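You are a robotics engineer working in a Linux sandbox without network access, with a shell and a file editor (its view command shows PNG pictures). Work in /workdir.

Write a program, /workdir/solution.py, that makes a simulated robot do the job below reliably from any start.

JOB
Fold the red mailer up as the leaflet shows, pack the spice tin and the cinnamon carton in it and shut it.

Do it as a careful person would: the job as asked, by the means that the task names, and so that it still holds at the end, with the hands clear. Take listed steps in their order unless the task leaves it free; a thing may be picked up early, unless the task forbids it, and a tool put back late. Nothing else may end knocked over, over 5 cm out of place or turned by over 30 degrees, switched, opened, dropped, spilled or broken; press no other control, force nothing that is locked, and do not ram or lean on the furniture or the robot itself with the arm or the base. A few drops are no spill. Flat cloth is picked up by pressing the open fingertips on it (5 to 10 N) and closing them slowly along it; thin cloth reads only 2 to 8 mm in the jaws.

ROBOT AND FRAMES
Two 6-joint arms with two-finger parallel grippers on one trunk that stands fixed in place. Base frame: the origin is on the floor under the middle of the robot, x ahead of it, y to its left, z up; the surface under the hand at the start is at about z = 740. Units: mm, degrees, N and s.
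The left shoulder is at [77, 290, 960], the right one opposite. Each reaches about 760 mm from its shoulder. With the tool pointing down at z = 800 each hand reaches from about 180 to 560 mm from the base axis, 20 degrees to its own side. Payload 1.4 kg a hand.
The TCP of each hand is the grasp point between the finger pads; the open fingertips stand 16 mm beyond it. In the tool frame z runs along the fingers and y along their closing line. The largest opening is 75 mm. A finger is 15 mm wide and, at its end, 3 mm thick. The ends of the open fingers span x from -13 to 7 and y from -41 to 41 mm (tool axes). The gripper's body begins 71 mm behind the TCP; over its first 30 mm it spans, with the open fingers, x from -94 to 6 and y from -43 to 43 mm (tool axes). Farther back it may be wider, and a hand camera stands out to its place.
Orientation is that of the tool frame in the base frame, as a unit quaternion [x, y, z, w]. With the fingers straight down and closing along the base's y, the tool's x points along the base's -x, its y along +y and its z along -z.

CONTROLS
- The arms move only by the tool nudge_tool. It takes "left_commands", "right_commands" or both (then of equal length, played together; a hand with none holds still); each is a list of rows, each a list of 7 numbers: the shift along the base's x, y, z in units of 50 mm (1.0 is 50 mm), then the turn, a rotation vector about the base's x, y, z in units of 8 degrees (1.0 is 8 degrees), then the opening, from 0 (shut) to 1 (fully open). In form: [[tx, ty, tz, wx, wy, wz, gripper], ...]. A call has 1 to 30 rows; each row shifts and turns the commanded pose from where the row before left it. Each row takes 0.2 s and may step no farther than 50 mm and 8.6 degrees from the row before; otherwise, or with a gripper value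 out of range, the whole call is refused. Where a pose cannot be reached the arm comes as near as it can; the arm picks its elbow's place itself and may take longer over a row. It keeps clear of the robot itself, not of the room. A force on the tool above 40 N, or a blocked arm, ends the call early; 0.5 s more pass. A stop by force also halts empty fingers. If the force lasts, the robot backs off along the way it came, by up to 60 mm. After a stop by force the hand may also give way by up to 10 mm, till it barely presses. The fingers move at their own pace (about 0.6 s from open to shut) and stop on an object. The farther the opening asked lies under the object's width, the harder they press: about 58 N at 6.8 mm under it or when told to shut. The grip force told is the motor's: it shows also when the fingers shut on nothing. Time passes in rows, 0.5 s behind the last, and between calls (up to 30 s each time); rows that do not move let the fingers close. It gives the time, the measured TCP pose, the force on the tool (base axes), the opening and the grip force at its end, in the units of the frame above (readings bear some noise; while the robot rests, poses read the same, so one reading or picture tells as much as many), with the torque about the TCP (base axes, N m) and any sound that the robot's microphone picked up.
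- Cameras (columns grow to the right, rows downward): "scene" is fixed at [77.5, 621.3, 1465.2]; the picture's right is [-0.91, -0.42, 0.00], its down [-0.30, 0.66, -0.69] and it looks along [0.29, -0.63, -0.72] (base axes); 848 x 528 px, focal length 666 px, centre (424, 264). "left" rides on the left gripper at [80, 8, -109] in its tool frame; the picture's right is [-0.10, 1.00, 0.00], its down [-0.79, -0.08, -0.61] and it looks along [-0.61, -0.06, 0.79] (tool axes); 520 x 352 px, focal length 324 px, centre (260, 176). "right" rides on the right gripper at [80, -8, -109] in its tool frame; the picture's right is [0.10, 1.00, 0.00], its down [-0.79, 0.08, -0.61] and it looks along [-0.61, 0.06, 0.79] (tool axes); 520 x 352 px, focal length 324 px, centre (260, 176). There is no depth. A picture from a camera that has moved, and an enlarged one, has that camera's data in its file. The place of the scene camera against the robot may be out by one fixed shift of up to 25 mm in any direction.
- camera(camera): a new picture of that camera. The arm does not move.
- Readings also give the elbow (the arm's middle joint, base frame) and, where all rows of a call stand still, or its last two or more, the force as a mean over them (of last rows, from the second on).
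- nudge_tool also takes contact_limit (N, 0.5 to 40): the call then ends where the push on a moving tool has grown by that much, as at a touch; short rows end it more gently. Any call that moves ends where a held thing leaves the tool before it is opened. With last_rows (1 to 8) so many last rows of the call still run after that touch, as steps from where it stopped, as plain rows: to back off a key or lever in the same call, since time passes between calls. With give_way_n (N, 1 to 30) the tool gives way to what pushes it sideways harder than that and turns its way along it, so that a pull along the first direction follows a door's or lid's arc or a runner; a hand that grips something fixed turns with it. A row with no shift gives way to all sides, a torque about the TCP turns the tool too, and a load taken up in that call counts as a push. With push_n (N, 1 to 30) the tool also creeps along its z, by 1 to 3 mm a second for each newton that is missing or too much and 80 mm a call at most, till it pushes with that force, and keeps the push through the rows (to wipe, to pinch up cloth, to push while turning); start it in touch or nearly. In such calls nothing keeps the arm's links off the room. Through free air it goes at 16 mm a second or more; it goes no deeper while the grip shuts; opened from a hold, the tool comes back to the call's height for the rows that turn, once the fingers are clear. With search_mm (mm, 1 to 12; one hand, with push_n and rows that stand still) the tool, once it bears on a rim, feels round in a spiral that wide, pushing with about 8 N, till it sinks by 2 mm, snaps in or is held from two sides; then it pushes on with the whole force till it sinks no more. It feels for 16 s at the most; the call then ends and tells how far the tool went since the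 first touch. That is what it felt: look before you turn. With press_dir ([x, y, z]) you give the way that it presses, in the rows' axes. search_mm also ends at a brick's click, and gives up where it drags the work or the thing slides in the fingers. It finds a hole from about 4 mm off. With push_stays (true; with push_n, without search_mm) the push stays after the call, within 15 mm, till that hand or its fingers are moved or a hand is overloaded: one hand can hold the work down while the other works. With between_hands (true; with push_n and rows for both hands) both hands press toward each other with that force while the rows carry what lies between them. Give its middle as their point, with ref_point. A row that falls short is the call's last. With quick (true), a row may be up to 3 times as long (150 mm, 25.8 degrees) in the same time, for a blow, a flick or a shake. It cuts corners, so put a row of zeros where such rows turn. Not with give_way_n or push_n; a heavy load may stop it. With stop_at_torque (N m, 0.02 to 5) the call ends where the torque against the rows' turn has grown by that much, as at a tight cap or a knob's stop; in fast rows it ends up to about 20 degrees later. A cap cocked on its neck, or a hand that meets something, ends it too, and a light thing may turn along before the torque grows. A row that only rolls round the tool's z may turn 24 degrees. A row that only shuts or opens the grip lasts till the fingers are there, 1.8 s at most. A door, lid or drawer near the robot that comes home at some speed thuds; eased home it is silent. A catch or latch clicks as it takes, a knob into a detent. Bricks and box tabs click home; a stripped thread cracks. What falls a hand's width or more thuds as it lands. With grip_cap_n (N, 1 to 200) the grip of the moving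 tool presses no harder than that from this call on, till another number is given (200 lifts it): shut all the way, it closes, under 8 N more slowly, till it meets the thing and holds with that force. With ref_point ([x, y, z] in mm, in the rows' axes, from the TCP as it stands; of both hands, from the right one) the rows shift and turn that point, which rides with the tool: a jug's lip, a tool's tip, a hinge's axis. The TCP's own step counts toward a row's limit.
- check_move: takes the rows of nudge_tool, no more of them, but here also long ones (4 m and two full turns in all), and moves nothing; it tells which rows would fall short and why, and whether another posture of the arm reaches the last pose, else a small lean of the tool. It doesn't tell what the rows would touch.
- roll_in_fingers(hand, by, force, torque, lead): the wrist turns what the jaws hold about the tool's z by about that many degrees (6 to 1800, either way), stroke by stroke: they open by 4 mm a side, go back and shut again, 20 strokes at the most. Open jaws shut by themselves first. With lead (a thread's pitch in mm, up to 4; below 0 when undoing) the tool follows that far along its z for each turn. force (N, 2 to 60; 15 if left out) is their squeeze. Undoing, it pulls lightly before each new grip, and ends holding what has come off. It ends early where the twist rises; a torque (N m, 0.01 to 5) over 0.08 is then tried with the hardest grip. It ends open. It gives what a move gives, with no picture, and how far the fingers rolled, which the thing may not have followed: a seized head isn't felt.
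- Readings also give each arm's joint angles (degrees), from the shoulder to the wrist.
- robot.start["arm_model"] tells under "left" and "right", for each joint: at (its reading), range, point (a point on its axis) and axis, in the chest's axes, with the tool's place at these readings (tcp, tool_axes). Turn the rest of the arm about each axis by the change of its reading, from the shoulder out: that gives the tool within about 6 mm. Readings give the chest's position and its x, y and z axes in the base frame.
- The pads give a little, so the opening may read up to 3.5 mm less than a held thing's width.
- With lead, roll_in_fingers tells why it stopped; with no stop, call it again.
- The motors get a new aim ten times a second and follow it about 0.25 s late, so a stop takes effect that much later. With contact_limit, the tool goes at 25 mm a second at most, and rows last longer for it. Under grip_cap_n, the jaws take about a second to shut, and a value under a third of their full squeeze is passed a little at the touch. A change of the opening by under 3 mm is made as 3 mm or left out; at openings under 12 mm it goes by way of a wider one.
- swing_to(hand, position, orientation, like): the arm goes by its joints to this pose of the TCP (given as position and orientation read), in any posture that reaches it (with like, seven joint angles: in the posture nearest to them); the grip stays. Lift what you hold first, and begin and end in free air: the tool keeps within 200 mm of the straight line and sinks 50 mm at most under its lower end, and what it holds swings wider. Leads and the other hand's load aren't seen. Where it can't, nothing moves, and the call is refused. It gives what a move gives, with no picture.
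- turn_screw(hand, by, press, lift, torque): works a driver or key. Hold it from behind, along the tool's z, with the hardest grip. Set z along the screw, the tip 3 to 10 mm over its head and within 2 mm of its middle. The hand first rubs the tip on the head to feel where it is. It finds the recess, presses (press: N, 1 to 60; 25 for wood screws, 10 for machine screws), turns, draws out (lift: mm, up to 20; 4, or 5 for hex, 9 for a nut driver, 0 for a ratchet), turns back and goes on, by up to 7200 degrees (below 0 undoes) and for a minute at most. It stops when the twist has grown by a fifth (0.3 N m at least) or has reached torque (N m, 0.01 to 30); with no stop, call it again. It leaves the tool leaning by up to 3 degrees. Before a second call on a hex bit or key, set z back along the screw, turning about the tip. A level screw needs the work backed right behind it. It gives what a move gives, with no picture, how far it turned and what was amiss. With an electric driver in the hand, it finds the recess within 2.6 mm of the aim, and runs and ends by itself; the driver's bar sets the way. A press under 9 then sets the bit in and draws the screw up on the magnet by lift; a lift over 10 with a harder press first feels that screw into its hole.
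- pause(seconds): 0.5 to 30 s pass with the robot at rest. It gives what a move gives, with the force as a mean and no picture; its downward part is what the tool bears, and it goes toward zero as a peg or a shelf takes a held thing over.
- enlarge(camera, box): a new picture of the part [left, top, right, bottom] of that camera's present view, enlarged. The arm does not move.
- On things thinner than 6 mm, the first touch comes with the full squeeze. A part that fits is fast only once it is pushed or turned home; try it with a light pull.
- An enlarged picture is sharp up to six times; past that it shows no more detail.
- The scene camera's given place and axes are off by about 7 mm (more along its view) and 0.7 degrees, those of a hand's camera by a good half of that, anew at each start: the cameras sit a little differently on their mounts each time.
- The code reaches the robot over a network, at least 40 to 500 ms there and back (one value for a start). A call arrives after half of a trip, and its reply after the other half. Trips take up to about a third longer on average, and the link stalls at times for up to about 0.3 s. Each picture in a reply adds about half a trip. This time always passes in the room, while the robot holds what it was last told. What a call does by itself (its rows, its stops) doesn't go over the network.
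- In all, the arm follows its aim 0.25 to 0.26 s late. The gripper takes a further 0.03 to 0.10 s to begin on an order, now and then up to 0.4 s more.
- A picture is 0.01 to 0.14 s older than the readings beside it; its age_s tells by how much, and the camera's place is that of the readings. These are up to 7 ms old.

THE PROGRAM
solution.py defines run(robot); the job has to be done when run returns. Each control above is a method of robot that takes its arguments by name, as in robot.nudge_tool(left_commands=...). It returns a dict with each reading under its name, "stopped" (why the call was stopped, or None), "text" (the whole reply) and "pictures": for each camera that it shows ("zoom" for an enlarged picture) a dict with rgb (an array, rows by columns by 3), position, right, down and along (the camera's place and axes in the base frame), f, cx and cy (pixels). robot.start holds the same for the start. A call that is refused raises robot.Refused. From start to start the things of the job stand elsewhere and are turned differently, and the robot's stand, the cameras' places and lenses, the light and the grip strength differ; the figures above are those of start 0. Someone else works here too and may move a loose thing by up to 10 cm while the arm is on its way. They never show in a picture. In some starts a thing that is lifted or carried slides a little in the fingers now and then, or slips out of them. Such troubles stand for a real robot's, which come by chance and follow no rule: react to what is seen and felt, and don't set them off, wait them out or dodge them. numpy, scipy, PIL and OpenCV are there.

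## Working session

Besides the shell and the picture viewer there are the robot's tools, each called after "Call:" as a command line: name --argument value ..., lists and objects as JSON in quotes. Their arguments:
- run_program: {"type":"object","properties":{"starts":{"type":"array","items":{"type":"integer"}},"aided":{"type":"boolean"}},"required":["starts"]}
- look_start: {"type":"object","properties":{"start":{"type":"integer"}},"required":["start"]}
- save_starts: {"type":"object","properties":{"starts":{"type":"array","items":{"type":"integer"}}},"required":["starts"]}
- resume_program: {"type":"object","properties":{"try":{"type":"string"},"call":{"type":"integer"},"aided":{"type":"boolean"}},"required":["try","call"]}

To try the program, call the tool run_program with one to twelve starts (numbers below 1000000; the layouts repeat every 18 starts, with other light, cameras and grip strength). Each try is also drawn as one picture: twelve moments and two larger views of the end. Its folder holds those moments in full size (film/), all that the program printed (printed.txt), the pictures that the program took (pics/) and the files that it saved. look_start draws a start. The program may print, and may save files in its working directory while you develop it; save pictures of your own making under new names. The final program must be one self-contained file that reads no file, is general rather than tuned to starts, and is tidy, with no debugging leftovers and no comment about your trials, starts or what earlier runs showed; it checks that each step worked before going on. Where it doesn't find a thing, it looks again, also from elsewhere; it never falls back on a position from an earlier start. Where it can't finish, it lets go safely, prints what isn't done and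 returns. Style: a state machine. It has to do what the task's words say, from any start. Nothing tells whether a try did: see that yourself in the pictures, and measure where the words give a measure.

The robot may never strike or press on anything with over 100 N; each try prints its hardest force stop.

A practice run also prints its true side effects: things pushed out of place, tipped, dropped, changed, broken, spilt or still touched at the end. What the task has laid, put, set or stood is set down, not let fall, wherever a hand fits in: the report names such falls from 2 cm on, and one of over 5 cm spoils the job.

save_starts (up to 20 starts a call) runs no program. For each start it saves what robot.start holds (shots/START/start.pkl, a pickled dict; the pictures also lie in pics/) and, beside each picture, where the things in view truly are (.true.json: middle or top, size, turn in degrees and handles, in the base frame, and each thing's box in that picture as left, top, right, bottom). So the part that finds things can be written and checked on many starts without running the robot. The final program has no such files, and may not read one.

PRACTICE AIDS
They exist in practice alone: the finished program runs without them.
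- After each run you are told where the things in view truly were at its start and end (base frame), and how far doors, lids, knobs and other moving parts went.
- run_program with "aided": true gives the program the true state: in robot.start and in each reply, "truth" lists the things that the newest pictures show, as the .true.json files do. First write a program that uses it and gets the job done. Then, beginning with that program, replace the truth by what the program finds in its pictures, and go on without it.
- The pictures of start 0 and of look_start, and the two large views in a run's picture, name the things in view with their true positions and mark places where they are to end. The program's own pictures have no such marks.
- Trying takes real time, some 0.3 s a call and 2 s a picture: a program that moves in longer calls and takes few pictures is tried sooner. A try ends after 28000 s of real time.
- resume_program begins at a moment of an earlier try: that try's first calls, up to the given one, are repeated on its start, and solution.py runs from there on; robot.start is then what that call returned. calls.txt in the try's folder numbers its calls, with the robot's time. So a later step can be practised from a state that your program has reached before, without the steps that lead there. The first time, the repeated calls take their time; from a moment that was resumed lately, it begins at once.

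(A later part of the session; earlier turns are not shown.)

```bash
cd /workdir && cat src/c_motion.py src/e_job.py
```

```text
# ---------------------------------------------------------------- moving the arms

class Snag(Exception):
    """A step did not go as planned."""


STIFFNESS = vec(80, 80, 80, 20, 15, 10)
FRICTION = vec(0.12, 0.5, 0.4, 0.2, 0.28, 0.2)
OPEN, SHUT = 75.0, 0.0
TIP = vec(2, 0, 16)


class Path:
    """Rows for one hand: the true pose wanted, the opening, and the force that the fingertips are to exert."""

    def __init__(self, hand, row):
        self.hand, self.rows, self.last = hand, [], row

    def to(self, *poses, step=42, turn=7.5, grip=None, push=(0, 0, 0)):
        for goal in poses:
            start, opening, force = self.last
            count = int(np.ceil(max(np.linalg.norm(goal[:3, 3] - start[:3, 3]) / step,
                                    np.linalg.norm(turn_between(start, goal)) / turn,
                                    np.linalg.norm(force - push) / 4, 1)))
            self.rows += [(blend(start, goal, share), opening if grip is None else grip, force + share * (push - force))
                          for share in np.arange(1, count + 1) / count]
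            self.last = self.rows[-1]
        return self

    def stay(self, seconds, grip=None):
        self.last = (self.last[0], self.last[1] if grip is None else grip, self.last[2])
        self.rows += [self.last] * int(round(seconds / 0.2))
        return self


class Rig:
    """The two arms and their cameras, driven in true poses."""

    def __init__(self, robot):
        self.robot, self.reading = robot, dict(robot.start)
        self.belief = Belief({hand: inv(self.read(hand)) @ self.view(hand).told for hand in HANDS})
        self.aim, self.row, self.sense = {}, {}, {}
        for hand in HANDS:
            self.restart(hand, self.width(hand))

    def restart(self, hand, opening):
        self.aim[hand], self.sense[hand] = self.read(hand), np.zeros(6)
        self.row[hand] = (self.tool(hand), opening, np.zeros(3))

    def call(self, control, **arguments):
        self.reading.update(getattr(self.robot, control)(**arguments))
        return self.reading

    def read(self, hand):
        return pose(self.reading[hand + "_position"], Rotation.from_quat(self.reading[hand + "_orientation"]).as_matrix())

    def tool(self, hand):
        return self.belief.true_tool(hand, self.read(hand))

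    def width(self, hand):
        return self.reading[hand + "_gripper_width"]

    def lag(self, hand):
        """From where the fingertips are to where they should be."""
        return apply(self.row[hand][0], TIP) - apply(self.tool(hand), TIP)

    def view(self, camera):
        return View(camera, self.reading["pictures"][camera])

    def look(self, camera):
        self.call("camera", camera=camera)
        view = self.view(camera)
        self.belief.aim_view(view)
        return view

    def path(self, hand):
        return Path(hand, self.row[hand])

    def aims(self, hand, rows):
        """The motors' aims for these rows: offset so that the soft joints overcome their friction and exert the force."""
        aims, sense = [], self.sense[hand]
        before = arm_posture(hand, self.belief.reading_for(hand, self.row[hand][0]))[3]
        for goal, _, force in rows:
            aim = self.belief.reading_for(hand, goal)
            _, points, axes, angles = arm_posture(hand, aim)
            sense, before = np.clip(sense + (angles - before) / 0.35, -1, 1), angles
            torques = (axes * np.cross(apply(aim, TIP) - points, force)).sum(1) / 1000
            for point, axis, offset in reversed(list(zip(points, axes, np.degrees(torques / STIFFNESS) + FRICTION * sense))):
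                aim = about(point, axis, offset) @ aim
            if arm_posture(hand, aim)[0] < -1:
                raise Snag(f"the {hand} hand cannot reach {np.round(goal[:3, 3])}")
            aims.append(aim)
        return aims, sense

    def run(self, *paths, **options):
        """Plays the paths together."""
        length = max(len(path.rows) for path in paths)
        rows = {path.hand: path.rows + [path.last] * (length - len(path.rows)) for path in paths}
        plans = {hand: self.aims(hand, rows[hand]) for hand in rows}
        commands = {hand: [] for hand in rows}
        for i in range(length):
            steps = {hand: (plans[hand][0][i][:3, 3] - self.aim[hand][:3, 3], turn_between(self.aim[hand], plans[hand][0][i]))
                     for hand in rows}
            parts = 1 + int(max(max(np.linalg.norm(shift) / 49.5, np.linalg.norm(turn) / 8.5) for shift, turn in steps.values()))
            for hand, (shift, turn) in steps.items():
                commands[hand] += [np.r_[shift / 50 / parts, turn / 8 / parts, rows[hand][i][1] / OPEN].tolist()] * parts
                self.aim[hand] = plans[hand][0][i]
        for hand in rows:
            self.row[hand], self.sense[hand] = rows[hand][-1], plans[hand][1]
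        for first in range(0, len(commands[paths[0].hand]), 30):
            batch = {hand: commands[hand][first:first + 30] for hand in rows}
            reply = self.call("nudge_tool", **{hand + "_commands": batch[hand] for hand in rows}, **options)
            short = [reply.pop(key) for key in list(reply) if "out of reach" in key]
            if reply["stopped"] or short:
                for hand in rows:
                    self.restart(hand, batch[hand][-1][6] * OPEN)
                raise Snag(f"a move ended early: {reply['stopped'] or short}")

    def wait(self, seconds):
        self.call("pause", seconds=seconds)


# ---------------------------------------------------------------- hand poses in the mailer's frame
# Poses are written for the left hand; `Job.at` mirrors them for the right.

FLIP = np.diag([1.0, -1, 1, 1])
OVERFOLD = 141.0


def flat_hand(lean, swing=0.0):
    """Fingers closing along v and camera to the front; leant out to the side, then swung round to the front."""
    return rot(Z, swing) @ rot(X, -lean) @ DOWN


def edge_hand(lean, forward=0.0):
    """Fingers closing along u and camera to the side; leant out to the side, then to the front."""
    return rot(Y, -forward) @ rot(X, -lean) @ frame(-Z, Y)


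def tip_at(point, rotation, tip=TIP):
    return pose(np.asarray(point, float) - rotation @ tip, rotation)


def finger(rotation, direction, opening=OPEN):
    """The tip, in the tool's frame, of the finger that lies farther in this direction."""
    return TIP + np.sign(rotation[:, 1] @ direction) * opening / 2 * Y


def raised(T, height):
    return pose(height * Z) @ T


def down(newtons):
    return -newtons * Z


# ---------------------------------------------------------------- the job

class Job:
    def __init__(self, robot):
        self.rig = Rig(robot)

    @property
    def belief(self):
        return self.rig.belief

    def at(self, hand, T):
        return self.belief.box @ (T if hand == "left" else FLIP @ T @ FLIP)

    def towards(self, hand, direction):
        return self.belief.box[:3, :3] @ (vec(1, SIGN[hand], 1) * direction)

    def reach_room(self, hand, poses):
        return min(arm_posture(hand, self.at(hand, T))[0] for T in poses)

    def go(self, hand, *poses, **options):
        return self.rig.path(hand).to(*[self.at(hand, T) for T in poses], **options)

    def observe(self, camera, search=False):
        view = self.rig.look(camera)
        guess = self.belief.search_place([view], self.belief.place, 42, 6) if search else None
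        return self.belief.fit(view, guess)

    def press(self, hand, T, newtons, grip=SHUT):
        """The path that comes down on the card at T and presses on it."""
        return (self.go(hand, raised(T, 70), grip=grip).to(self.at(hand, raised(T, 10))).stay(0.2)
                .to(self.at(hand, T), push=down(3)).to(self.at(hand, T), push=down(newtons)))

    def rise(self, hand, height):
        path = self.rig.path(hand)
        return path.to(path.last[0]).to(raised(path.last[0], height))

    # ------------------------------------------------------------ states

    def survey(self):
        rig, belief = self.rig, self.belief
        rig.run(*[rig.path(hand).to(pose((340, SIGN[hand] * 140, 1000), DOWN), grip=OPEN) for hand in HANDS])
        views = [rig.look(hand) for hand in HANDS] + [rig.look("scene")]
        for view in views[:2]:
            belief.sight_fingertips(view)
        belief.expect_place(belief.search_place(views, (380, 0, 0), 224, 54), 40, 10)
        for view in views:
            belief.fit(view, belief.search_place([view], belief.place, 42, 6))
        self.bench = vec(np.clip(belief.place[0] - 30, 380, 410), 0, 0)
        return "draw_near"

    def slide_to(self, place):
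        """Both hands press on the floor and slide the mailer over the table."""
        rig, start, goal = self.rig, self.belief.box, pose((*place[:2], TABLE), rot(Z, place[2]))
        spot = tip_at((-5, 68, CARD), edge_hand(33))

        def hold(hand, box):
            sided = spot if hand == "left" else FLIP @ spot @ FLIP
            return tip_at(apply(box @ sided, TIP), blend(box, pose(), 0.6)[:3, :3] @ sided[:3, :3])

        rig.run(*[rig.path(hand).to(raised(hold(hand, start), 90), grip=SHUT).to(raised(hold(hand, start), 10)).stay(0.2)
                  .to(hold(hand, start), push=down(7)).stay(0.2)
                  .to(hold(hand, goal), step=15, turn=3, push=down(7)).stay(0.4)
                  .to(hold(hand, goal)).to(raised(hold(hand, goal), 30)) for hand in HANDS])
        self.belief.expect_place(place, 12, 4)
        self.look_over()

    def look_over(self):
        self.rig.run(*[self.go(hand, tip_at((-70, 140, 150), edge_hand(10)), grip=OPEN) for hand in HANDS])
        for hand in HANDS:
            self.observe(hand)

    def draw_near(self):
        if self.belief.place[0] > 395:
            self.slide_to(self.belief.place * (1, 0.5, 1) - (40, 0, 0))
        return "prise_wing"

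    def prise(self, hand, edge, outward, camera_side, tip_back, rocks, gap):
        """One open finger pins the card, the other pinches a flat flap's edge and rocks it up; it stays a little raised."""
        rig = self.rig
        upright = rot(np.cross(Z, camera_side), tip_back) @ frame(-Z, camera_side)
        pin = edge + (gap - OPEN) * outward + CARD * Z

        def rocked(angle, opening=OPEN):
            return tip_at(pin, rot(np.cross(outward, Z), angle) @ upright, finger(upright, -outward, opening))

        level, bite = rocked(-2.2), OPEN - gap
        rig.run(self.go(hand, raised(level, 110), raised(level, 60), grip=OPEN))
        self.belief.expect_place(self.belief.place, 8, 2)
        self.observe(hand)
        rig.run(self.go(hand, raised(level, 12), step=25))
        trim = pose(rig.lag(hand) * (1, 1, 0))
        for angle in rocks:
            path = rig.path(hand).to(trim @ self.at(hand, level), step=8, push=rig.row[hand][2])
            path.to(path.last[0], push=down(12)).to(trim @ self.at(hand, rocked(-2.2, bite)), push=down(12), grip=bite - 14).stay(1.2)
            path.to(trim @ self.at(hand, rocked(angle, bite - angle / 8)), push=down(12))
            rig.run(path, grip_cap_n=8)
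            rig.run(rig.path(hand).stay(0.4, grip=OPEN).to(trim @ self.at(hand, rocked(angle)), push=down(8)))
        rig.run(self.rise(hand, 15).to(self.at(hand, raised(level, 70))), grip_cap_n=200)

    def prise_wing(self):
        options = [(hand, back) for back in (10, 20, 30, 38) for hand in HANDS]

        def room(option):
            upright = rot(Y, -option[1]) @ DOWN
            return min(self.reach_room(option[0], [tip_at((190, 110, 0), rot(X, a) @ upright) for a in (0, 36)]), 12) - option[1] / 10

        hand, back = max(options, key=room)
        self.worker = hand
        self.rig.run(self.go(OTHER[hand], tip_at((-25, 150, 140), edge_hand(25))))
        self.prise(hand, vec(190, 143.3, 0), Y, -X, back, (14, 36), 7)
        self.belief.expect_angle(hand + " wing", 18, 8)
        return "raise_back"

    def raise_back(self):
        rig, hand, holder = self.rig, self.worker, OTHER[self.worker]
        swing = next((s for s in (0, 10, 20, 30, 40) if self.reach_room(hand, [tip_at((195, 110, 0), flat_hand(50, s))]) > 10), 45)

        def behind(angle, v=80, radius=135):
            fade = np.clip(1.3 - angle / 70, 0, 1)
            return tip_at((HALF_DEPTH + radius * cos(angle), v, radius * sin(angle)), flat_hand(50, swing * fade))

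        def under(v, z):
            return tip_at((195 - (v - 120) * np.tan(np.radians(swing)) / 2, v, z), flat_hand(50, swing))

        rig.run(self.go(hand, under(158, 70), under(158, 15), grip=SHUT),
                self.press(holder, tip_at((-22, 55, CARD), edge_hand(28)), 12))
        rig.run(self.go(hand, under(156, 4), step=8).to(self.at(hand, under(125, 4)), step=12))
        rig.run(self.go(hand, under(105, 14), behind(14, 90), behind(28), step=15))
        rig.run(self.go(hand, *[behind(a) for a in (42, 56, 70, 84, 98)], step=35).stay(1.5))
        rig.run(self.go(hand, *[behind(a, 75, 120) for a in (80, 62, 45)]))
        rig.run(self.rise(holder, 50).to(self.at(holder, tip_at((-20, 160, 70), edge_hand(28)))))
        rig.run(self.press(holder, tip_at((-15, 180, CARD), flat_hand(0) @ rot(Z, -45)), 14, grip=60))
        rig.run(self.go(hand, *[behind(a, 60, 105) for a in (65, 85, 105, 120, 132, 143)], step=35)
                .to(self.at(hand, behind(143, 60, 105)), push=self.towards(hand, vec(-1.5, 0, -2))))
        rig.wait(5)
        rig.run(self.go(hand, *[behind(a, 65, 110) for a in (125, 105, 85, 66)], behind(66, 175, 110)))
        rig.run(self.rise(holder, 60), self.go(hand, tip_at((60, 210, 130), flat_hand(40)), tip_at((-30, 190, 150), edge_hand(20))))
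        self.belief.expect_place(self.belief.place, 8, 3)
        for name, angle, spread in (("back", 78, 8), ("lid", 5, 8), (hand + " wing", 15, 12)):
            self.belief.expect_angle(name, angle, spread)
        self.look_over()
        return "centre"

    def centre(self):
        self.slide_to(self.bench)
        return "raise_front"

    def raise_front(self):
        rig, hand, holder = self.rig, "left", "right"
        rig.run(self.press(holder, tip_at((30, 78, CARD), edge_hand(35, 10)), 12))
        self.prise(hand, vec(-124, 50, 0), -X, Y, 15, (12, 24), 5)

        def behind(angle, radius):
            rotation = edge_hand(15, np.interp(angle, (55, 120), (28, 0)))
            return tip_at((-HALF_DEPTH - radius * cos(angle), 50, radius * sin(angle)), rotation, finger(rotation, -X))

        rig.run(self.go(hand, raised(behind(3, 74), 50), raised(behind(3, 74), 10)).to(self.at(hand, behind(3, 72)), step=8))
        rig.run(self.go(hand, *[behind(a, r) for a, r in ((4, 58), (15, 53), (30, 48), (50, 44))], step=8))
        rig.run(self.go(hand, *[behind(a, 44) for a in (75, 100, 122, 143)], step=20)
                .to(self.at(hand, behind(143, 44)), push=self.towards(hand, vec(3, 0, -4))))
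        rig.wait(5)
        rig.run(self.go(hand, *[behind(a, 48) for a in (120, 90, 60)], raised(behind(60, 48), 70)))
        rig.run(self.rise(holder, 70))
        self.belief.expect_place(self.belief.place, 6, 2)
        self.belief.expect_angle("front", 78, 8)
        self.look_over()
        return None

    def step(self, state):
        return getattr(self, state)()

    def work(self, state="survey"):
        while state:
            state = self.step(state)
```

```bash
cd /workdir && cat src/b_vision.py
```

```text
# ---------------------------------------------------------------- pictures

class View:
    """A picture with the pose of its camera, sorted into red card, bright background and dark robot."""

    def __init__(self, camera, picture):
        self.camera = camera
        self.rgb = np.asarray(picture["rgb"], np.float32)
        self.f, self.centre = picture["f"], vec(picture["cx"], picture["cy"])
        self.told = pose(picture["position"], frame(picture["along"], np.asarray(picture["right"], float)))
        self.pose = self.told
        self.smooth = cv2.GaussianBlur(self.rgb, (0, 0), 0.8)
        red = redness(self.smooth)
        bright = self.smooth[..., 1] > 0.45 * np.percentile(self.smooth[..., 1], 92)
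        self.card = (red > 0.25).astype(np.float32) - ((red < 0.18) & bright)

    def pixel(self, points):
        local = (points - self.pose[:3, 3]) @ self.pose[:3, :3]
        return self.centre + self.f * local[..., :2] / np.maximum(local[..., 2:], 20)

    def on_level(self, pixels, z):
        rays = np.column_stack([(pixels - self.centre) / self.f, np.ones(len(pixels))]) @ self.pose[:3, :3].T
        return self.pose[:3, 3] + rays * (z - self.pose[2, 3]) / np.minimum(rays[:, 2:], -1e-3)

    def pixel_rates(self, points, normals):
        """How fast each point's pixel moves along its normal under a twist of the point (shift, turn)."""
        local = (points - self.pose[:3, 3]) @ self.pose[:3, :3]
        depth = local[:, 2:]
        rate = self.f / depth * np.column_stack([normals, -(normals * local[:, :2] / depth).sum(1)])
        rate = rate @ self.pose[:3, :3].T
        return np.hstack([rate, np.cross(points, rate)])

    def silhouette(self, slabs, scale=1):
        mask = np.zeros((self.rgb.shape[0] * scale, self.rgb.shape[1] * scale), np.uint8)
        for solid in slabs:
            corners = np.clip(self.pixel(solid) * scale - 0.5, -9000, 9000)
            cv2.fillConvexPoly(mask, cv2.convexHull(np.round(corners.reshape(-1, 2) * 16).astype(np.int32)), 1, shift=4)
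        return mask

    def covers(self, slabs, points):
        """Which points the slabs would hide or back, also beyond the picture's border."""
        wide = copy.copy(self)
        wide.f = self.f / 3
        return sample(wide.silhouette(slabs), wide.pixel(points[None]))[0] > 0


def redness(rgb):
    return (rgb[..., 0] - rgb[..., 1]) / (rgb[..., 0] + rgb[..., 1] + 10)


def sample(image, pixels):
    pixels = (pixels - 0.5).astype(np.float32)
    return cv2.remap(image, pixels[..., 0], pixels[..., 1], cv2.INTER_LINEAR)


def folded_slabs(box, angles):
    return [apply(box @ T, SLABS[name]) for name, T in panel_poses(angles).items()]


def rim_samples(spacing=5.0):
    """Points along the panels' rims, in pairs on both faces, with the rim's direction and the panel's number."""
    rows = []
    for number, (_, _, _, outline) in enumerate(PANELS.values()):
        for a, b in zip(outline, np.roll(outline, -1, 0)):
            count = int(np.linalg.norm(b - a) / spacing)
            rows += [(*(a + (b - a) * (i + 0.5) / count), z, *unit(b - a), 0, number)
                     for i in range(count) for z in (0, CARD)]
    rows = np.array(rows)
    return rows[:, :3], rows[:, 3:6], rows[:, 6].astype(int)


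def carried_by(name):
    return {name} | carried_by(PANELS[name][0]) if name else set()


RIM, RIM_DIRECTION, RIM_PANEL = rim_samples()
RIM_SENSE = np.sign([cv2.contourArea(np.float32(panel[3]), True) for panel in PANELS.values()])
RIM_TURNS_WITH = np.array([[crease in carried_by(name) for crease in CREASES] for name in PANELS])[RIM_PANEL]


def outline_points(view, box, angles):
    """The rim points that lie on the mailer's silhouette: their numbers, places, pixels and outward normals."""
    poses = (box @ np.array([*map(panel_poses(angles).get, PANELS)]))[RIM_PANEL]
    points = np.einsum("nij,nj->ni", poses[:, :3, :3], RIM) + poses[:, :3, 3]
    pixels = view.pixel(points)
    along = view.pixel(points + np.einsum("nij,nj->ni", poses[:, :3, :3], RIM_DIRECTION)) - pixels
    normals = along[:, ::-1] * (1, -1) / (np.linalg.norm(along, axis=1)[:, None] + 1e-9)
    probes = pixels[:, None] + normals[:, None] * vec(-4, -2.5, -0.9, 0.9, 2.5, 4)[:, None]
    covered = sample(view.silhouette(folded_slabs(box, angles), 2), 2 * probes) > 0
    outward = covered[:, 1:3].all(1) & ~covered[:, 3:].any(1)
    inward = covered[:, 3:5].all(1) & ~covered[:, :3].any(1)
    normals[inward] *= -1
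    outermost = ((pixels - pixels[np.arange(len(pixels)) ^ 1]) * normals).sum(1) >= 0
    in_picture = ((pixels > 5) & (pixels < vec(*view.rgb.shape[1::-1]) - 5)).all(1)
    numbers = np.flatnonzero((outward | inward) & outermost & in_picture)
    return numbers, points[numbers], pixels[numbers], normals[numbers]


def card_edges(view, pixels, normals, reach):
    """How far along each normal, within its reach, red card gives way to the background; NaN where it doesn't."""
    steps = np.arange(-np.ceil(reach.max()) - 3, np.ceil(reach.max()) + 3.1, 0.5)
    colours = sample(view.rgb, pixels[:, None] + steps[:, None] * normals[:, None])
    green, red = colours[..., 1], redness(colours)
    valid = (red[:, :-12] > 0.22) & (red[:, 12:] < 0.1) & (green[:, 12:] > 1.5 * green[:, :-12] + 15)
    offset = steps[6:-6] / reach[:, None]
    strength = (green[:, 7:-5] - green[:, 5:-7]) * np.exp(-offset ** 2) * (valid & (abs(offset) <= 1))
    rows, window = np.arange(len(pixels))[:, None], strength.argmax(1)[:, None] + np.arange(2, 11)
    weight = np.maximum(green[rows, window + 1] - green[rows, window - 1], 0) ** 2 + 1e-6
    return np.where(strength.max(1) > 2, (weight * steps[window]).sum(1) / weight.sum(1), np.nan)


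def fingertip_pixel(view, expected):
    """The apex of the dark fingertip near the expected pixel, or None."""
    corner = np.round(expected - (24, 22)).astype(int)
    patch = cv2.resize(view.rgb[corner[1]:corner[1] + 44, corner[0]:corner[0] + 48, 0], None, fx=4, fy=4)
    dark, light = np.percentile(patch[-24:], 3), np.percentile(patch[:100], 25)
    count, labels = cv2.connectedComponents((patch < (dark + light) / 2).astype(np.uint8))
    if light < 1.6 * dark + 10 or count < 2:
        return None
    ys, xs = np.nonzero(labels == np.bincount(labels[-1], minlength=count)[1:].argmax() + 1)
    top = ys < ys.min() + 12
    if ys.min() == 0 or not 170 < top.sum() < 380:
        return None
    return corner + (vec(xs[top].mean(), ys[top].mean()) + 0.5) / 4


# ---------------------------------------------------------------- what the robot believes

def turn_twists(points, axes):
    axes = np.radians(axes)
    return np.hstack([np.cross(points, axes), axes])


def frame_twists(T):
    axes = T[:3, :3].T
    return np.vstack([np.hstack([axes, 0 * axes]), turn_twists(T[:3, 3], axes)])


class Belief:
    """One Kalman filter for the joints' offsets, the cameras' mounts, the mailer's pose and its crease angles."""

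    JOINTS = {"left": slice(0, 6), "right": slice(6, 12)}
    MOUNT = {"left": slice(12, 18), "right": slice(18, 24), "scene": slice(24, 30)}
    JITTER, BOX, ANGLES = slice(30, 36), slice(36, 42), slice(42, 58)
    APEX = vec(3.4, 39.0, 15.2)

    def __init__(self, told_mounts):
        self.told_mount = told_mounts
        self.state = np.zeros(58)
        self.cov = np.diag(np.r_[[0.5, 0.8, 1, 1.3, 1.4, 2.2] * 2, [3, 3, 3, 0.3, 0.3, 0.3] * 2,
                                 [13, 13, 13, 0.6, 0.6, 0.6], [0.1] * 28] ** 2)

    def reset(self, where, values, spread):
        where = np.atleast_1d(np.arange(len(self.state))[where])
        self.state[where] = values
        self.cov[where], self.cov[:, where] = 0, 0
        self.cov[where, where] = np.square(spread)

    @property
    def place(self):
        """The mailer's x, y and heading."""
        return self.state[self.BOX][[0, 1, 5]]

    @property
    def box(self):
        x, y, z, roll, pitch, heading = self.state[self.BOX]
        return pose((x, y, TABLE + z), rot(Z, heading) @ rot((roll, pitch, 0), 1.0))

    @property
    def angles(self):
        return dict(zip(CREASES, self.state[self.ANGLES]))

    def expect_place(self, place, shift, turn, tilt=0.1):
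        self.reset(self.BOX, (*place[:2], 0, 0, 0, place[2]), (shift, shift, 0.1 + tilt, tilt, tilt, turn))

    def expect_angle(self, name, angle, spread):
        self.reset(self.ANGLES.start + CREASES.index(name), angle, spread)

    def true_tool(self, hand, read):
        """Where the tool truly is when the motors read this pose."""
        _, points, axes, _ = arm_posture(hand, read)
        weight = (axes * np.cross(apply(read, (-40, 0, -110)) - points, -Z)).sum(1)
        sag = vec(0, 0.0009, 0.0018, 0.009, 0, 0) * weight + vec(0, 0, 0, 0, 0.35, 0.3) * np.tanh(weight / 11)
        for point, axis, offset in reversed(list(zip(points, axes, self.state[self.JOINTS[hand]] + sag))):
            read = about(point, axis, offset) @ read
        return read

    def reading_for(self, hand, wanted):
        read = wanted
        for _ in range(2):
            read = wanted @ inv(self.true_tool(hand, read)) @ read
        return read

    def aim_view(self, view):
        """Sets the view's camera pose, and gives the twist of the picture's content for each part of the state."""
        twists = np.zeros((len(self.state), 6))
        view.pose = view.told
        if view.camera in HANDS:
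            read = view.told @ inv(self.told_mount[view.camera])
            view.pose = self.true_tool(view.camera, read) @ self.told_mount[view.camera]
            twists[self.JOINTS[view.camera]] = -turn_twists(*arm_posture(view.camera, read)[1:3])
        view.pose = view.pose @ twist(self.state[self.MOUNT[view.camera]]) @ twist(self.state[self.JITTER])
        twists[self.MOUNT[view.camera]] = twists[self.JITTER] = -frame_twists(view.pose)
        return twists

    def sight_fingertips(self, view):
        """The open fingertips show how a hand's camera sits on its mount."""
        mount = self.MOUNT[view.camera]
        for side in (1, -1):
            tip = np.tile(self.APEX * (1, side, 1), (2, 1))
            view.pose = self.told_mount[view.camera] @ twist(self.state[mount])
            expected = view.pixel(tip[0])
            seen = fingertip_pixel(view, expected)
            if seen is None:
                continue
            rates = np.zeros((2, len(self.state)))
            rates[:, mount] = -view.pixel_rates(tip, np.eye(2)) @ frame_twists(view.pose).T
            spread = rates @ self.cov @ rates.T + 0.6 ** 2 * np.eye(2)
            if (seen - expected) @ np.linalg.solve(spread, seen - expected) < 16:
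                gain = self.cov @ rates.T @ np.linalg.inv(spread)
                self.state = self.state + gain @ (seen - expected)
                self.cov = self.cov - gain @ rates @ self.cov

    def fit(self, view, guess=None):
        """Fits the mailer's silhouette to the picture. Gives the share of its edges found, and their number."""
        jitter = 0.1 if view.camera == "scene" else 1.0
        self.reset(self.JITTER, 0, jitter * vec(0.9, 0.9, 0.9, 0.2, 0.2, 0.2))
        prior, prior_weight, cov = self.state.copy(), np.linalg.inv(self.cov), self.cov
        if guess is not None:
            self.state[self.BOX][[0, 1, 5]] = guess
        for limit in (30, 24, 18, 11, 7, 4, 3, 3):
            twists, box, poses = self.aim_view(view), self.box, panel_poses(self.angles)
            twists[self.BOX] = frame_twists(box)
            twists[self.BOX][:3, :3] = np.eye(3)
            creases = [(box @ poses[name], name) for name in CREASES]
            twists[self.ANGLES] = turn_twists([apply(T, PANELS[name][1]) for T, name in creases],
                                              [T[:3, :3] @ CREASE_AXIS[name] for T, name in creases])
            numbers, points, pixels, normals = outline_points(view, box, self.angles)
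            if len(numbers) < 12:
                self.state = prior
                return 0.0, 0
            rates = view.pixel_rates(points, normals) @ twists.T
            rates[:, self.ANGLES] *= RIM_TURNS_WITH[numbers]
            reach = np.clip(3 * np.sqrt(((rates @ self.cov) * rates).sum(1)), 3, limit)
            miss = card_edges(view, pixels, normals, reach)
            found = ~np.isnan(miss)
            rates, miss, scale = rates[found], miss[found], reach[found] / 4
            step = np.zeros(len(prior))
            for _ in range(4):
                weight = 0.4 / (scale ** 2 + (miss - rates @ step) ** 2)
                cov = np.linalg.inv(prior_weight + rates.T @ (rates * weight[:, None]))
                step = cov @ (rates.T @ (weight * miss) - prior_weight @ (self.state - prior))
            self.state = self.state + step
        self.cov = cov
        self.aim_view(view)
        in_sight = (sample(view.card, pixels[:, None] + normals[:, None] * vec(-4, 4)[:, None]) != 0).all(1)
        close = int((abs(miss) < 1.5).sum())
        return close / max(in_sight.sum(), close, 1), close

    def agreement(self, views, angles):
        """Red pixels less background pixels that the mailer would cover if it were folded by these angles."""
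        return sum(float((view.card * view.silhouette(folded_slabs(self.box, angles))).sum()) for view in views)

    def scan_angle(self, views, name, candidates):
        """Takes the crease's angle that explains the pictures best."""
        scores = np.array([self.agreement(views, {**self.angles, name: angle}) for angle in candidates])
        near_best = np.asarray(candidates)[scores > scores.max() - 40]
        self.expect_angle(name, near_best[abs(near_best - self.angles[name]).argmin()], 3 + np.ptp(near_best) / 3)

    def search_place(self, views, middle, shift, turn):
        """The place, within this shift and turn of the middle, where the mailer as folded explains the pictures best."""
        poses = np.array([*map(panel_poses(self.angles).get, PANELS)])[RIM_PANEL[::10]]
        outward = np.cross(RIM_DIRECTION[::10], Z) * RIM_SENSE[RIM_PANEL[::10], None]
        inner, outer = (np.einsum("nij,nj->ni", poses[:, :3, :3], RIM[::10] + margin * outward) + poses[:, :3, 3]
                        for margin in (-7, 9))
        maps = [cv2.GaussianBlur(view.card, (0, 0), 1.5) for view in views]
        for view in views:
            self.aim_view(view)
        for step, step_turn in ((14, 6), (4, 2)):
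            offsets = np.arange(-shift, shift + 1, step)
            spots = np.array([(middle[0] + a, middle[1] + b, TABLE) for a in offsets for b in offsets])
            best = (-np.inf, middle)
            for heading in middle[2] + np.arange(-turn, turn + 1, step_turn):
                box, score = pose((*middle[:2], TABLE), rot(Z, heading)), 0
                for view, image in zip(views, maps):
                    free = ~view.covers(folded_slabs(box, self.angles), apply(box, outer))
                    for points, sign in ((inner, 1), (outer[free], -1)):
                        seen = sign * sample(image, view.pixel(spots[:, None] + points @ box[:3, :3].T))
                        score = score + np.minimum(seen, 0.3 * seen).sum(1)
                best = max(best, (score.max(), (*spots[score.argmax(), :2], heading)))
            middle, shift, turn = best[1], 16, 6
        return vec(*middle)
```

```bash
cd /workdir && cat dev/build.py dev/harness.py dev/mock.py dev/hand.py dev/mont.py
```

```text
"""build.py [extra.py ...] [--resume RUN CALL] [--begin STATE] [--stop a,b] [--final]"""
import sys,glob,pickle,base64,zlib
a=sys.argv[1:]
def opt(n,k):
    if n not in a: return None
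    i=a.index(n);v=a[i+1:i+1+k];del a[i:i+1+k];return v
res,beg,stop,final=opt('--resume',2),opt('--begin',1),opt('--stop',1),opt('--final',0)
src=''.join(open(f).read() for f in sorted(glob.glob('src/*.py')))
if final is None:
    R=None
    if res:
        run=sorted(glob.glob('runs/%s*'%res[0]))[-1];R=base64.b64encode(zlib.compress(pickle.load(open(run+'/snaps.pkl','rb'))[int(res[1])])).decode();print(run)
    src+='\nRESUME=%r\nBEGIN=%r\nSTOP=%r\n'%(R,beg and beg[0],stop[0].split(',') if stop else [])+open('dev/harness.py').read()+''.join('\n'+open('dev/'+f).read() for f in a)
compile(src,'solution.py','exec');open('solution.py','w').write(src)
import pickle,base64,zlib,traceback
np.set_printoptions(precision=1,suppress=True,linewidth=200)
class Dev:
    """wraps the robot: counts calls, keeps truth, writes trace"""
    def __init__(s,robot):
        s.robot=robot;s.start=robot.start;s.Refused=robot.Refused;s.n=0;s.truth={};s.t=open('trace.txt','w');s.snaps={};s.job=None;s.note(robot.start);s.pics=[]
    def note(s,r):
        for t in r.get('truth',[]): s.truth[t['name'].replace('red mailer ','')]=t
    def angles(s):
        if 'red mailer' not in s.truth: return ''
        ab=lambda n:''.join(w[0] for w in n.split()).upper() if ' ' in n else n
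        m=s.truth['red mailer']
        return f"[{m['centre'][0]:.0f} {m['centre'][1]:.0f} {m['centre'][2]:.0f} {m['yaw']+90:.0f} t{m['tilt']}] "+' '.join(f"{ab(n)}={t['now']:.0f}" for n,t in sorted(s.truth.items()) if 'now' in t and abs(t['now'])>1.5)
    def log(s,t): s.t.write(t+'\n');s.t.flush()
    def __getattr__(s,name):
        def f(**kw):
            r=getattr(s.robot,name)(**kw);s.n+=1;s.note(r);g=s.job.rig;old=g.reading;g.reading={**old,**r};t=f"{s.n:3d} {r.get('time_s',0):5.1f} {sys._getframe(3).f_code.co_name if name=='nudge_tool' else name} "
            Bi=inv(g.belief.box)
            for h in HANDS:
                if h+'_commands' in kw: t+=f"{h[0]}:{np.round(apply(Bi@g.tool(h),TIP)).astype(int)} lag{np.round(g.lag(h)@Bi[:3,:3].T).astype(int)} F{np.round(r[h+'_wrist_force']@Bi[:3,:3].T).astype(int)} w{r[h+'_gripper_width']:.0f} "
            if 'camera' in kw: t+=kw['camera']+' '
            for k,v in r.items():
                if v and('sound' in k or 'hear' in k or 'reach' in k or k=='stopped'): t+=f'<{k}:{v}> '
            s.log(t+(s.angles() if 'camera' not in kw else ''));g.reading=old
            return r
        return f
    def snap(s,state):
        j=s.job;g=j.rig
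        d=dict(job={k:v for k,v in j.__dict__.items() if k!='rig'},belief=g.belief.__dict__,aim=g.aim,row=g.row,sense=g.sense,reading={k:v for k,v in g.reading.items() if k not in('pictures','truth','text')},truth=s.truth,n=s.n,state=state)
        s.snaps[s.n]=pickle.dumps(d);pickle.dump(s.snaps,open('snaps.pkl','wb'));s.log(f'--- {state} @{s.n}')
import sys
_fit=Belief.fit
def fit_dbg(self,view,guess=None):
    before=(self.state.copy(),self.cov.copy())
    r=_fit(self,view,guess);im=np.ascontiguousarray(view.rgb[...,::-1].astype(np.uint8))
    for sl in folded_slabs(self.box,self.angles): cv2.polylines(im,[np.round((np.clip(view.pixel(sl[1]),-2000,2000)-.5)*8).astype(np.int32)],1,(0,255,255),1,cv2.LINE_AA,3)
    cv2.imwrite(f'fit_{DEV.n:03d}_{view.camera}.jpg',im)
    DEV.log(f"    fit {r[0]:.2f}/{r[1]} {self.place} "+' '.join(f"{''.join(w[0] for w in n.split())}={a:.0f}" for n,a in self.angles.items() if abs(a)>1.5))
    return r
Belief.fit=fit_dbg
def shot(cam='scene',P=(0,0,40),half=170):
    g=DEV.job.rig
    if cam!='scene': return DEV.camera(camera=cam)
    v=View.__new__(View);v.__dict__.update(DEV.job.scene_view);P=apply(g.belief.box,P);u=v.pixel(P);w=half*v.f/((P-v.pose[:3,3])@v.pose[:3,2])
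    DEV.enlarge(camera='scene',box=[int(x) for x in(max(0,u[0]-w*1.6),max(0,u[1]-w),min(848,u[0]+w*1.6),min(528,u[1]+w))])
def run(robot):
    global DEV
    DEV=Dev(robot);state='survey'
    if RESUME:
        d=pickle.loads(zlib.decompress(base64.b64decode(RESUME)));job=Job.__new__(Job);job.__dict__.update(d['job'])
        g=job.rig=Rig.__new__(Rig);g.robot=DEV;g.reading=d['reading'];g.aim,g.row,g.sense=d['aim'],d['row'],d['sense'];g.belief=Belief.__new__(Belief);g.belief.__dict__.update(d['belief'])
        DEV.truth=d['truth'];DEV.n=d['n'];state=BEGIN or d['state']
    else:
        job=Job(DEV);v=job.rig.view('scene');v.rgb=v.smooth=v.card=None;job.scene_view=v.__dict__
    DEV.job=job
    step=job.step
    def traced(state):
        if state in STOP: return None
        DEV.job.__dict__.pop('step',None);DEV.snap(state);job.step=traced
        return step(state)
    job.step=traced
    try: job.work(state)
    except Exception: DEV.log(traceback.format_exc());print(traceback.format_exc()[-400:])
    job.__dict__.pop('step',None);DEV.snap('end')
"""mock.py start [start ...]: runs solution.py against an ideal kinematic robot and reports tight clearances"""
import sys,os,pickle,json,numpy as np,cv2
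sys.dont_write_bytecode=True
G={'__name__':'sol'};exec(compile(open('/workdir/solution.py').read(),'/workdir/solution.py','exec'),G);globals().update({k:v for k,v in G.items() if not k.startswith('__')})
exec(open('/workdir/dev/hand.py').read());G['STIFFNESS']=G['STIFFNESS']*1e6
class Mock:
    class Refused(Exception): pass
    def __init__(s,n):
        s.start=pickle.load(open(f'/workdir/shots/{n}/start.pkl','rb'));s.start.pop('truth',None);s.r={k:v for k,v in s.start.items() if k!='pictures'}
        tr={t['name']:t for c in('scene','left','right') for t in json.load(open(f'/workdir/shots/{n}/pics/000_{c}.true.json'))['things']}
        m=tr['red mailer'];s.B0=pose((*m['centre'][:2],740),rot(Z,m['yaw']+90));s.items={k:[pose(tr[k]['centre'],rot(Z,tr[k]['yaw'])),tr[k]['size']] for k in('spice tin','cinnamon carton')}
        s.T={h:pose(s.r[h+'_position'],Rotation.from_quat(s.r[h+'_orientation']).as_matrix()) for h in HANDS};s.w={h:75. for h in HANDS}
        s.M={h:inv(s.T[h])@View(h,s.start['pictures'][h]).told for h in HANDS};s.t=0;s.worst={};s.held={};s.pics=0
    def reply(s,**k):
        r=dict(time_s=s.t,stopped=None,text='',pictures={})
        for h in HANDS: r.update({h+'_position':s.T[h][:3,3].tolist(),h+'_orientation':Rotation.from_matrix(s.T[h][:3,:3]).as_quat().tolist(),h+'_gripper_width':max(s.w[h],s.items[s.held[h][0]][1][1]-1 if h in s.held else 0),h+'_wrist_force':[0,0,0],h+'_finger_force':0})
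        return {**r,**k}
    def note(s,what,d):
        f=sys._getframe();names=[]
        while f: 
            if f.f_code.co_filename.endswith('solution.py'): names.append(f.f_code.co_name)
            f=f.f_back
        names=[n for n in names if n not in('f','call','run','step','traced','work')]
        k=('/'.join(names[::-1]),what)
        if d<s.worst.get(k,(1e9,))[0]: s.worst[k]=(d,G['DEV'].n+1)
    def nudge_tool(s,**kw):
        n=max(len(kw.get(h+'_commands',[])) for h in HANDS);assert 1<=n<=30;g=G['DEV'].job.rig
        for i in range(n):
            for h in HANDS:
                if h+'_commands' in kw:
                    c=np.array(kw[h+'_commands'][i]);assert np.linalg.norm(c[:3])<=1 and np.linalg.norm(c[3:6])*8<=8.6 and 0<=c[6]<=1
                    s.T[h]=pose(s.T[h][:3,3]+50*c[:3],rot(c[3:6],8)@s.T[h][:3,:3]);s.w[h]=75*c[6]
                    if s.w[h]>60: s.held.pop(h,None)
                    elif h not in s.held and s.w[h]<40:
                        for k,(T,sz) in s.items.items():
                            if np.linalg.norm(T[:3,3]-s.T[h][:3,3])<30: s.held[h]=(k,inv(s.T[h])@T)
                    if h in s.held: s.items[s.held[h][0]][0]=s.T[h]@s.held[h][1]
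            P={h:hand_points(h,s.T[h],s.w[h]) for h in HANDS}
            for h in HANDS:
                if h+'_commands' not in kw: continue
                p,far=P[h];s.note(h+' reach',arm_posture(h,s.T[h])[0]*4)
                s.note(h+' table',p[far,2].min()-740)
                s.note(h+' plate',box_dist(p,vec(20,0,855),vec(130,445,22)).min())
                q=apply(inv(s.B0),p);s.note(h+' leaflet',np.where(abs(q[:,1])<330,(310+np.minimum(q[:,2],300)*.55-q[:,0])*.87,999).min())
                for k,(T,sz) in s.items.items():
                    if h not in s.held: s.note(h+' '+k,box_dist(apply(inv(T),p[far]),0,np.array(sz)/2).min())
            s.note('hands',cKDTree(P['left'][0]).query(P['right'][0])[0].min())
        s.t+=.2*n+.7;return s.reply()
    def pause(s,seconds): s.t+=seconds+.2;return s.reply()
    def enlarge(s,camera,box): return s.reply()
    def camera(s,camera):
        s.t+=.4;s.pics+=1;p=dict(s.start['pictures'][camera]);b=G['DEV'].job.belief
        if camera!='scene':
            C=s.T[camera]@s.M[camera];p.update(position=C[:3,3],right=C[:3,0],down=C[:3,1],along=C[:3,2])
        v=View(camera,p);b.aim_view(v);im=np.zeros_like(p['rgb']);im[:]=(140,175,145)
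        for k,(T,sz) in s.items.items():
            for f,col in((1,(205,160,40) if 'tin' in k else(25,80,45)),(.75,(225,220,205))):
                im[v.silhouette([apply(T,[(a*sz[0]/2*f,c*sz[1]/2*f,z) for a in(-1,1) for c in(-1,1) for z in((-10,10) if f==1 else(10,))])])>0]=col
        im[v.silhouette(folded_slabs(b.box if b.place.any() else s.B0,b.angles))>0]=(150,45,42)
        p['rgb']=cv2.GaussianBlur(im,(0,0),.7);return s.reply(pictures={camera:p})
os.makedirs('/tmp/mock',exist_ok=True);os.chdir('/tmp/mock');allw={}
for n in sys.argv[1:]:
    m=Mock(n);print('start',n,end=' ');G['run'](m);print(f'{m.t:.0f}s {G["DEV"].n} calls {m.pics} pics')
    for k,(d,c) in m.worst.items():
        if d<(25 if k[1]=='hands' else 12): allw.setdefault(k,[]).append(f'{n}:{d:.0f}@{c}')
for k,v in allw.items(): print(*k,' '.join(v[:9]))
from scipy.spatial import cKDTree
FSEC=[(16,-5,6,2.5),(0,-18,6,4.5),(-14,-29,6,7),(-36,-48,6,14),(-46,-62,6,18),(-54,-92,6,23),(-71,-92,6,23)]
def boxpts(x,y,z): return np.array([[a,b,c] for a in x for b in y for c in z],float)
def cyl(c,r,z,n=10): return np.array([[c[0]+r*np.cos(t),c[1]+r*np.sin(t),k] for t in np.arange(n)*2*np.pi/n for k in z])
def hand_parts(h,w):
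    P=[]
    for sg in(1,-1):
        for a,b in zip(FSEC,FSEC[1:]): P.append(np.vstack([boxpts(s[1:3],[sg*w/2,sg*(w/2+s[3])],[s[0]]) for s in(a,b)]))
    cy=8*SIGN[h];L=np.linspace
    return P+[boxpts(L(-94,6,5),L(-43,43,4),[-71,-101]),cyl([-44,0],30,L(-101,-195,5)),boxpts([70,98],[cy-12,cy+12],[-103,-131]),boxpts(L(-20,80,5),[cy-7,cy+7],[-114,-126])]
_S=np.array([[np.cos(a)*np.cos(b),np.sin(a)*np.cos(b),np.sin(b)] for a in np.arange(8)*np.pi/4 for b in(-.9,0,.9)])
def arm_parts(h,T):
    pts=arm_posture(h,T)[1];L=np.linspace
    return [np.vstack([a+(b-a)*f+r*_S for f in L(0,1,n)]) for a,b,r,n in((pts[4],pts[3],38,3),(pts[3],pts[2],36,7))]
def hand_points(h,T,w):
    p=np.vstack(hand_parts(h,w));a=np.vstack(arm_parts(h,T))
    return np.vstack([apply(T,p),a]),np.r_[p[:,2]<-30,np.ones(len(a),bool)]
def box_dist(p,c,half):
    d=abs(p-c)-half;return np.linalg.norm(np.maximum(d,0),axis=1)+np.minimum(d.max(1),0)
import sys,glob,cv2,numpy as np,os
def mont(files,cols=3,w=630,out='pics/m.png',gain=1.0,labels=None):
    ims=[]
    for i,f in enumerate(files):
        im=cv2.imread(f) if isinstance(f,str) else f
        h=int(w*528/848)
        s=min(w/im.shape[1],h/im.shape[0]);im=cv2.resize(im,None,fx=s,fy=s,interpolation=cv2.INTER_AREA if s<1 else cv2.INTER_CUBIC)
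        im=np.clip(im*gain,0,255).astype(np.uint8)
        c=np.zeros((h,w,3),np.uint8);c[:im.shape[0],:im.shape[1]]=im[:h,:w]
        t=labels[i] if labels else (os.path.basename(f)[:-4] if isinstance(f,str) else str(i))
        cv2.putText(c,t,(4,16),0,0.5,(0,0,0),3);cv2.putText(c,t,(4,16),0,0.5,(0,255,255),1)
        ims.append(c)
    while len(ims)%cols: ims.append(ims[0]*0)
    cv2.imwrite(out,np.vstack([np.hstack(ims[i:i+cols]) for i in range(0,len(ims),cols)]))
if __name__=='__main__':
    run=sorted(glob.glob('runs/%s*'%sys.argv[1]))[-1] if sys.argv[1]!='last' else sorted(glob.glob('runs/*'))[-1]
    pat=sys.argv[2] if len(sys.argv)>2 else '*'
    fs=[f for f in sorted(glob.glob(f'{run}/pics/*{pat}*.png')) if not os.path.basename(f).startswith('000')]
    sl=sys.argv[3] if len(sys.argv)>3 else ':'
    fs=eval(f'fs[{sl}]') if ':' in sl else [fs[int(i)] for i in sl.split(',')]
    cols=int(sys.argv[4]) if len(sys.argv)>4 else 3
    w=int(sys.argv[5]) if len(sys.argv)>5 else 520
    mont(fs,cols,w,gain=float(sys.argv[6]) if len(sys.argv)>6 else 1.0);print(run,len(fs))
```

View /workdir/start0/pics/000_scene.png

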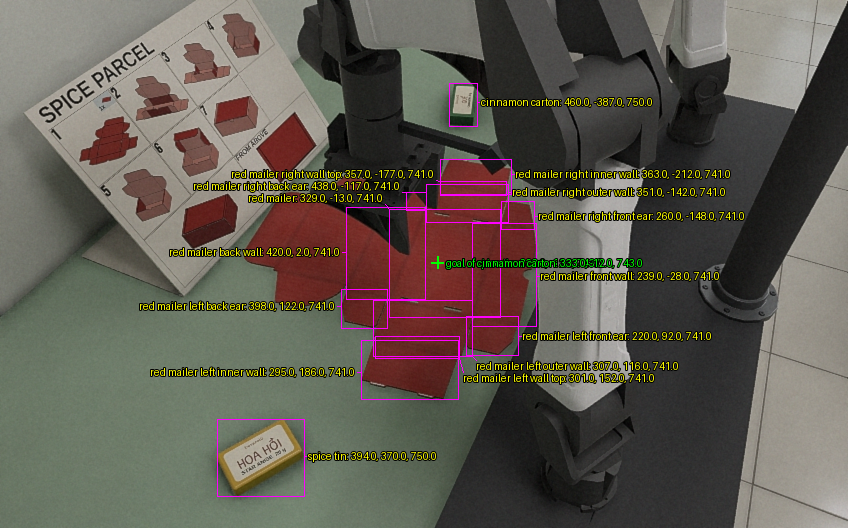

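```bash
cd /workdir && ls pics runs; python3 - <<'E'
import json
for n in range(18):
    tr={t['name']:t for c in('scene','left','right') for t in json.load(open(f'shots/{n}/pics/000_{c}.true.json'))['things']}
    m=tr['red mailer'];a=tr['spice tin'];b=tr['cinnamon carton']
    print(n,[round(x) for x in m['centre'][:2]],round(m['yaw']+90),'tin',[round(x) for x in a['centre'][:2]],round(a['yaw']),'carton',[round(x) for x in b['centre'][:2]],round(b['yaw']))
print(json.dumps(list(tr.values()))[:3500])
E
```

```text
pics:
a.png
all.png
b.png
m.png
m0.png
m1.png
rect.png

runs:
002_start0
003_start4
004_start4
005_start4
006_start4
007_start4
008_start4
009_start4
010_start4
011_start4
012_start4
013_start4
014_start0
014_start3
014_start4
014_start8
015_start0
015_start7
016_start0
016_start15
0 [329, -13] 10 tin [394, 370] -121 carton [460, -387] -71
1 [302, -53] -16 tin [483, 158] -15 carton [423, -343] -88
2 [276, 40] 21 tin [394, 360] -165 carton [405, -292] 107
3 [373, 64] -2 tin [556, 281] -125 carton [507, -249] 164
4 [432, 31] 11 tin [591, 270] 146 carton [561, -371] 145
5 [308, 69] -16 tin [349, 380] -50 carton [338, -305] -141
6 [307, 46] -16 tin [516, 295] 108 carton [410, -252] -167
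7 [309, 7] -20 tin [447, 278] 23 carton [341, -311] 76
8 [352, -23] 35 tin [304, 250] -39 carton [360, -345] -44
9 [291, 43] -7 tin [266, 325] 164 carton [524, -256] -109
10 [279, -103] 32 tin [295, 206] -59 carton [358, -394] 128
11 [355, 101] -9 tin [597, 328] 117 carton [456, -301] 80
12 [424, 91] 18 tin [533, 431] -173 carton [651, -188] -6
13 [464, 43] -12 tin [569, 368] 35 carton [623, -241] -68
14 [305, -51] -20 tin [480, 305] -11 carton [300, -414] -62
15 [335, 3] -20 tin [456, 318] 62 carton [412, -337] 138
16 [279, 127] 34 tin [430, 529] -48 carton [241, -218] -167
17 [380, -160] -4 tin [325, 228] -57 carton [441, -566] -82
[{"name": "red mailer", "centre": [380.0, -160.0, 741.0], "size": [196.0, 118.0, 3.0], "yaw": -94.0, "tilt": 0, "foot_top_z": [740.0, 743.0], "box": [256, 41, 431, 150]}, {"name": "spice tin", "centre": [325.0, 228.0, 750.0], "size": [85.0, 52.0, 20.0], "yaw": -57.0, "tilt": 0, "foot_top_z": [740.0, 760.0]}, {"name": "red mailer inside", "top": [384.0, -161.0, 743.0], "size": [152.0, 91.0], "yaw": -94.0}, {"name": "cinnamon carton", "centre": [441.0, -566.0, 750.0], "size": [110.0, 44.0, 20.0], "yaw": -82.0, "tilt": 0, "foot_top_z": [740.0, 760.0], "box": [0, 97, 76, 136]}, {"name": "red mailer right front ear", "centre": [283.0, -276.0, 741.0], "handles": [[286.0, -297.0, 741.0]], "moves": "turns", "axis": [-1.0, 0.06, 0.0], "pivot": [283.0, -249.0, 741.0], "now": -0.0, "shut_open": [90.0, 0.0], "box": [229, 0, 283, 39]}, {"name": "red mailer right outer wall", "centre": [372.0, -291.0, 741.0], "moves": "turns", "axis": [-1.0, 0.06, 0.0], "pivot": [374.0, -258.0, 741.0], "now": -0.0, "shut_open": [90.0, 0.0], "box": [208, 30, 273, 130]}, {"name": "red mailer right wall top", "centre": [370.0, -327.0, 741.0], "moves": "turns", "axis": [-1.0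, 0.06, 0.0], "pivot": [370.0, -323.0, 741.0], "now": 0.0, "shut_open": [90.0, 0.0], "box": [204, 33, 216, 121]}, {"name": "red mailer front wall", "centre": [289.0, -155.0, 741.0], "moves": "turns", "axis": [0.06, 1.0, 0.0], "pivot": [322.0, -157.0, 741.0], "now": 0.0, "shut_open": [90.0, 0.0], "box": [275, 0, 458, 69]}, {"name": "red mailer right inner wall", "centre": [368.0, -362.0, 741.0], "handles": [[367.0, -386.0, 741.0]], "moves": "turns", "axis": [-1.0, 0.06, 0.0], "pivot": [370.0, -330.0, 741.0], "now": 0.0, "shut_open": [90.0, 0.0], "box": [151, 26, 210, 120]}, {"name": "red mailer right back ear", "centre": [463.0, -287.0, 741.0], "handles": [[458.0, -307.0, 741.0]], "moves": "turns", "axis": [-1.0, 0.06, 0.0], "pivot": [467.0, -261.0, 741.0], "now": 0.0, "shut_open": [90.0, 0.0], "box": [216, 126, 258, 166]}, {"name": "red mailer back wall", "centre": [472.0, -166.0, 741.0], "moves": "turns", "axis": [-0.06, -1.0, 0.0], "pivot": [439.0, -164.0, 741.0], "now": -0.0, "shut_open": [90.0, 0.0], "box": [251, 130, 389, 180]}, {"name": "red mailer left front ear", "centre": [298.0, -34.0, 741.0], "handles": [[303.0, -13.0, 741.0]], "moves": "turns", "axis": [1.0, -0.06, 0.0], "pivot": [294.0, -60.0, 741.0], "now": -0.0, "shut_open": [90.0, 0.0], "box": [430, 13, 493, 73]}, {"name": "red mailer left outer wall", "centre": [389.0, -30.0, 741.0], "moves": "turns", "axis": [1.0, -0.06, 0.0], "pivot": [387.0, -62.0, 741.0], "now": -0.0, "shut_open": [90.0, 0.0], "box": [391, 69, 481, 156]}, {"name": "red mailer right lid wing", "centre": [555.0, -282.0, 741.0], "handles": [[566.0, -307.0, 741.0]], "moves": "turns", "axis": [-1.0, 0.06, 0.0], "pivot": [555.0, -258.0, 741.0], "now": 0.0, "shut_open": [90.0, 0.0], "box": [215, 168, 257, 218]}, {"name": "red mailer lid", "centre":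 [562.0, -172.0, 741.0], "moves": "turns", "axis": [-0.06, -1.0, 0.0], "pivot": [504.0, -168.0, 741.0], "now": -0.0, "shut_open": [90.0, 0.0], "box": [246, 168, 346, 232]}, {"name": "red mailer left wall top", "centre": [391.0, 6.0, 741.0], "moves": "turns", "axis": [1.0, -0.06, 0.0], "pivot": [391.0, 3.0, 741.0], "now": 0.0, "shut_open": [90.0, 0.0], "box": [434, 80, 484, 154]}]
```

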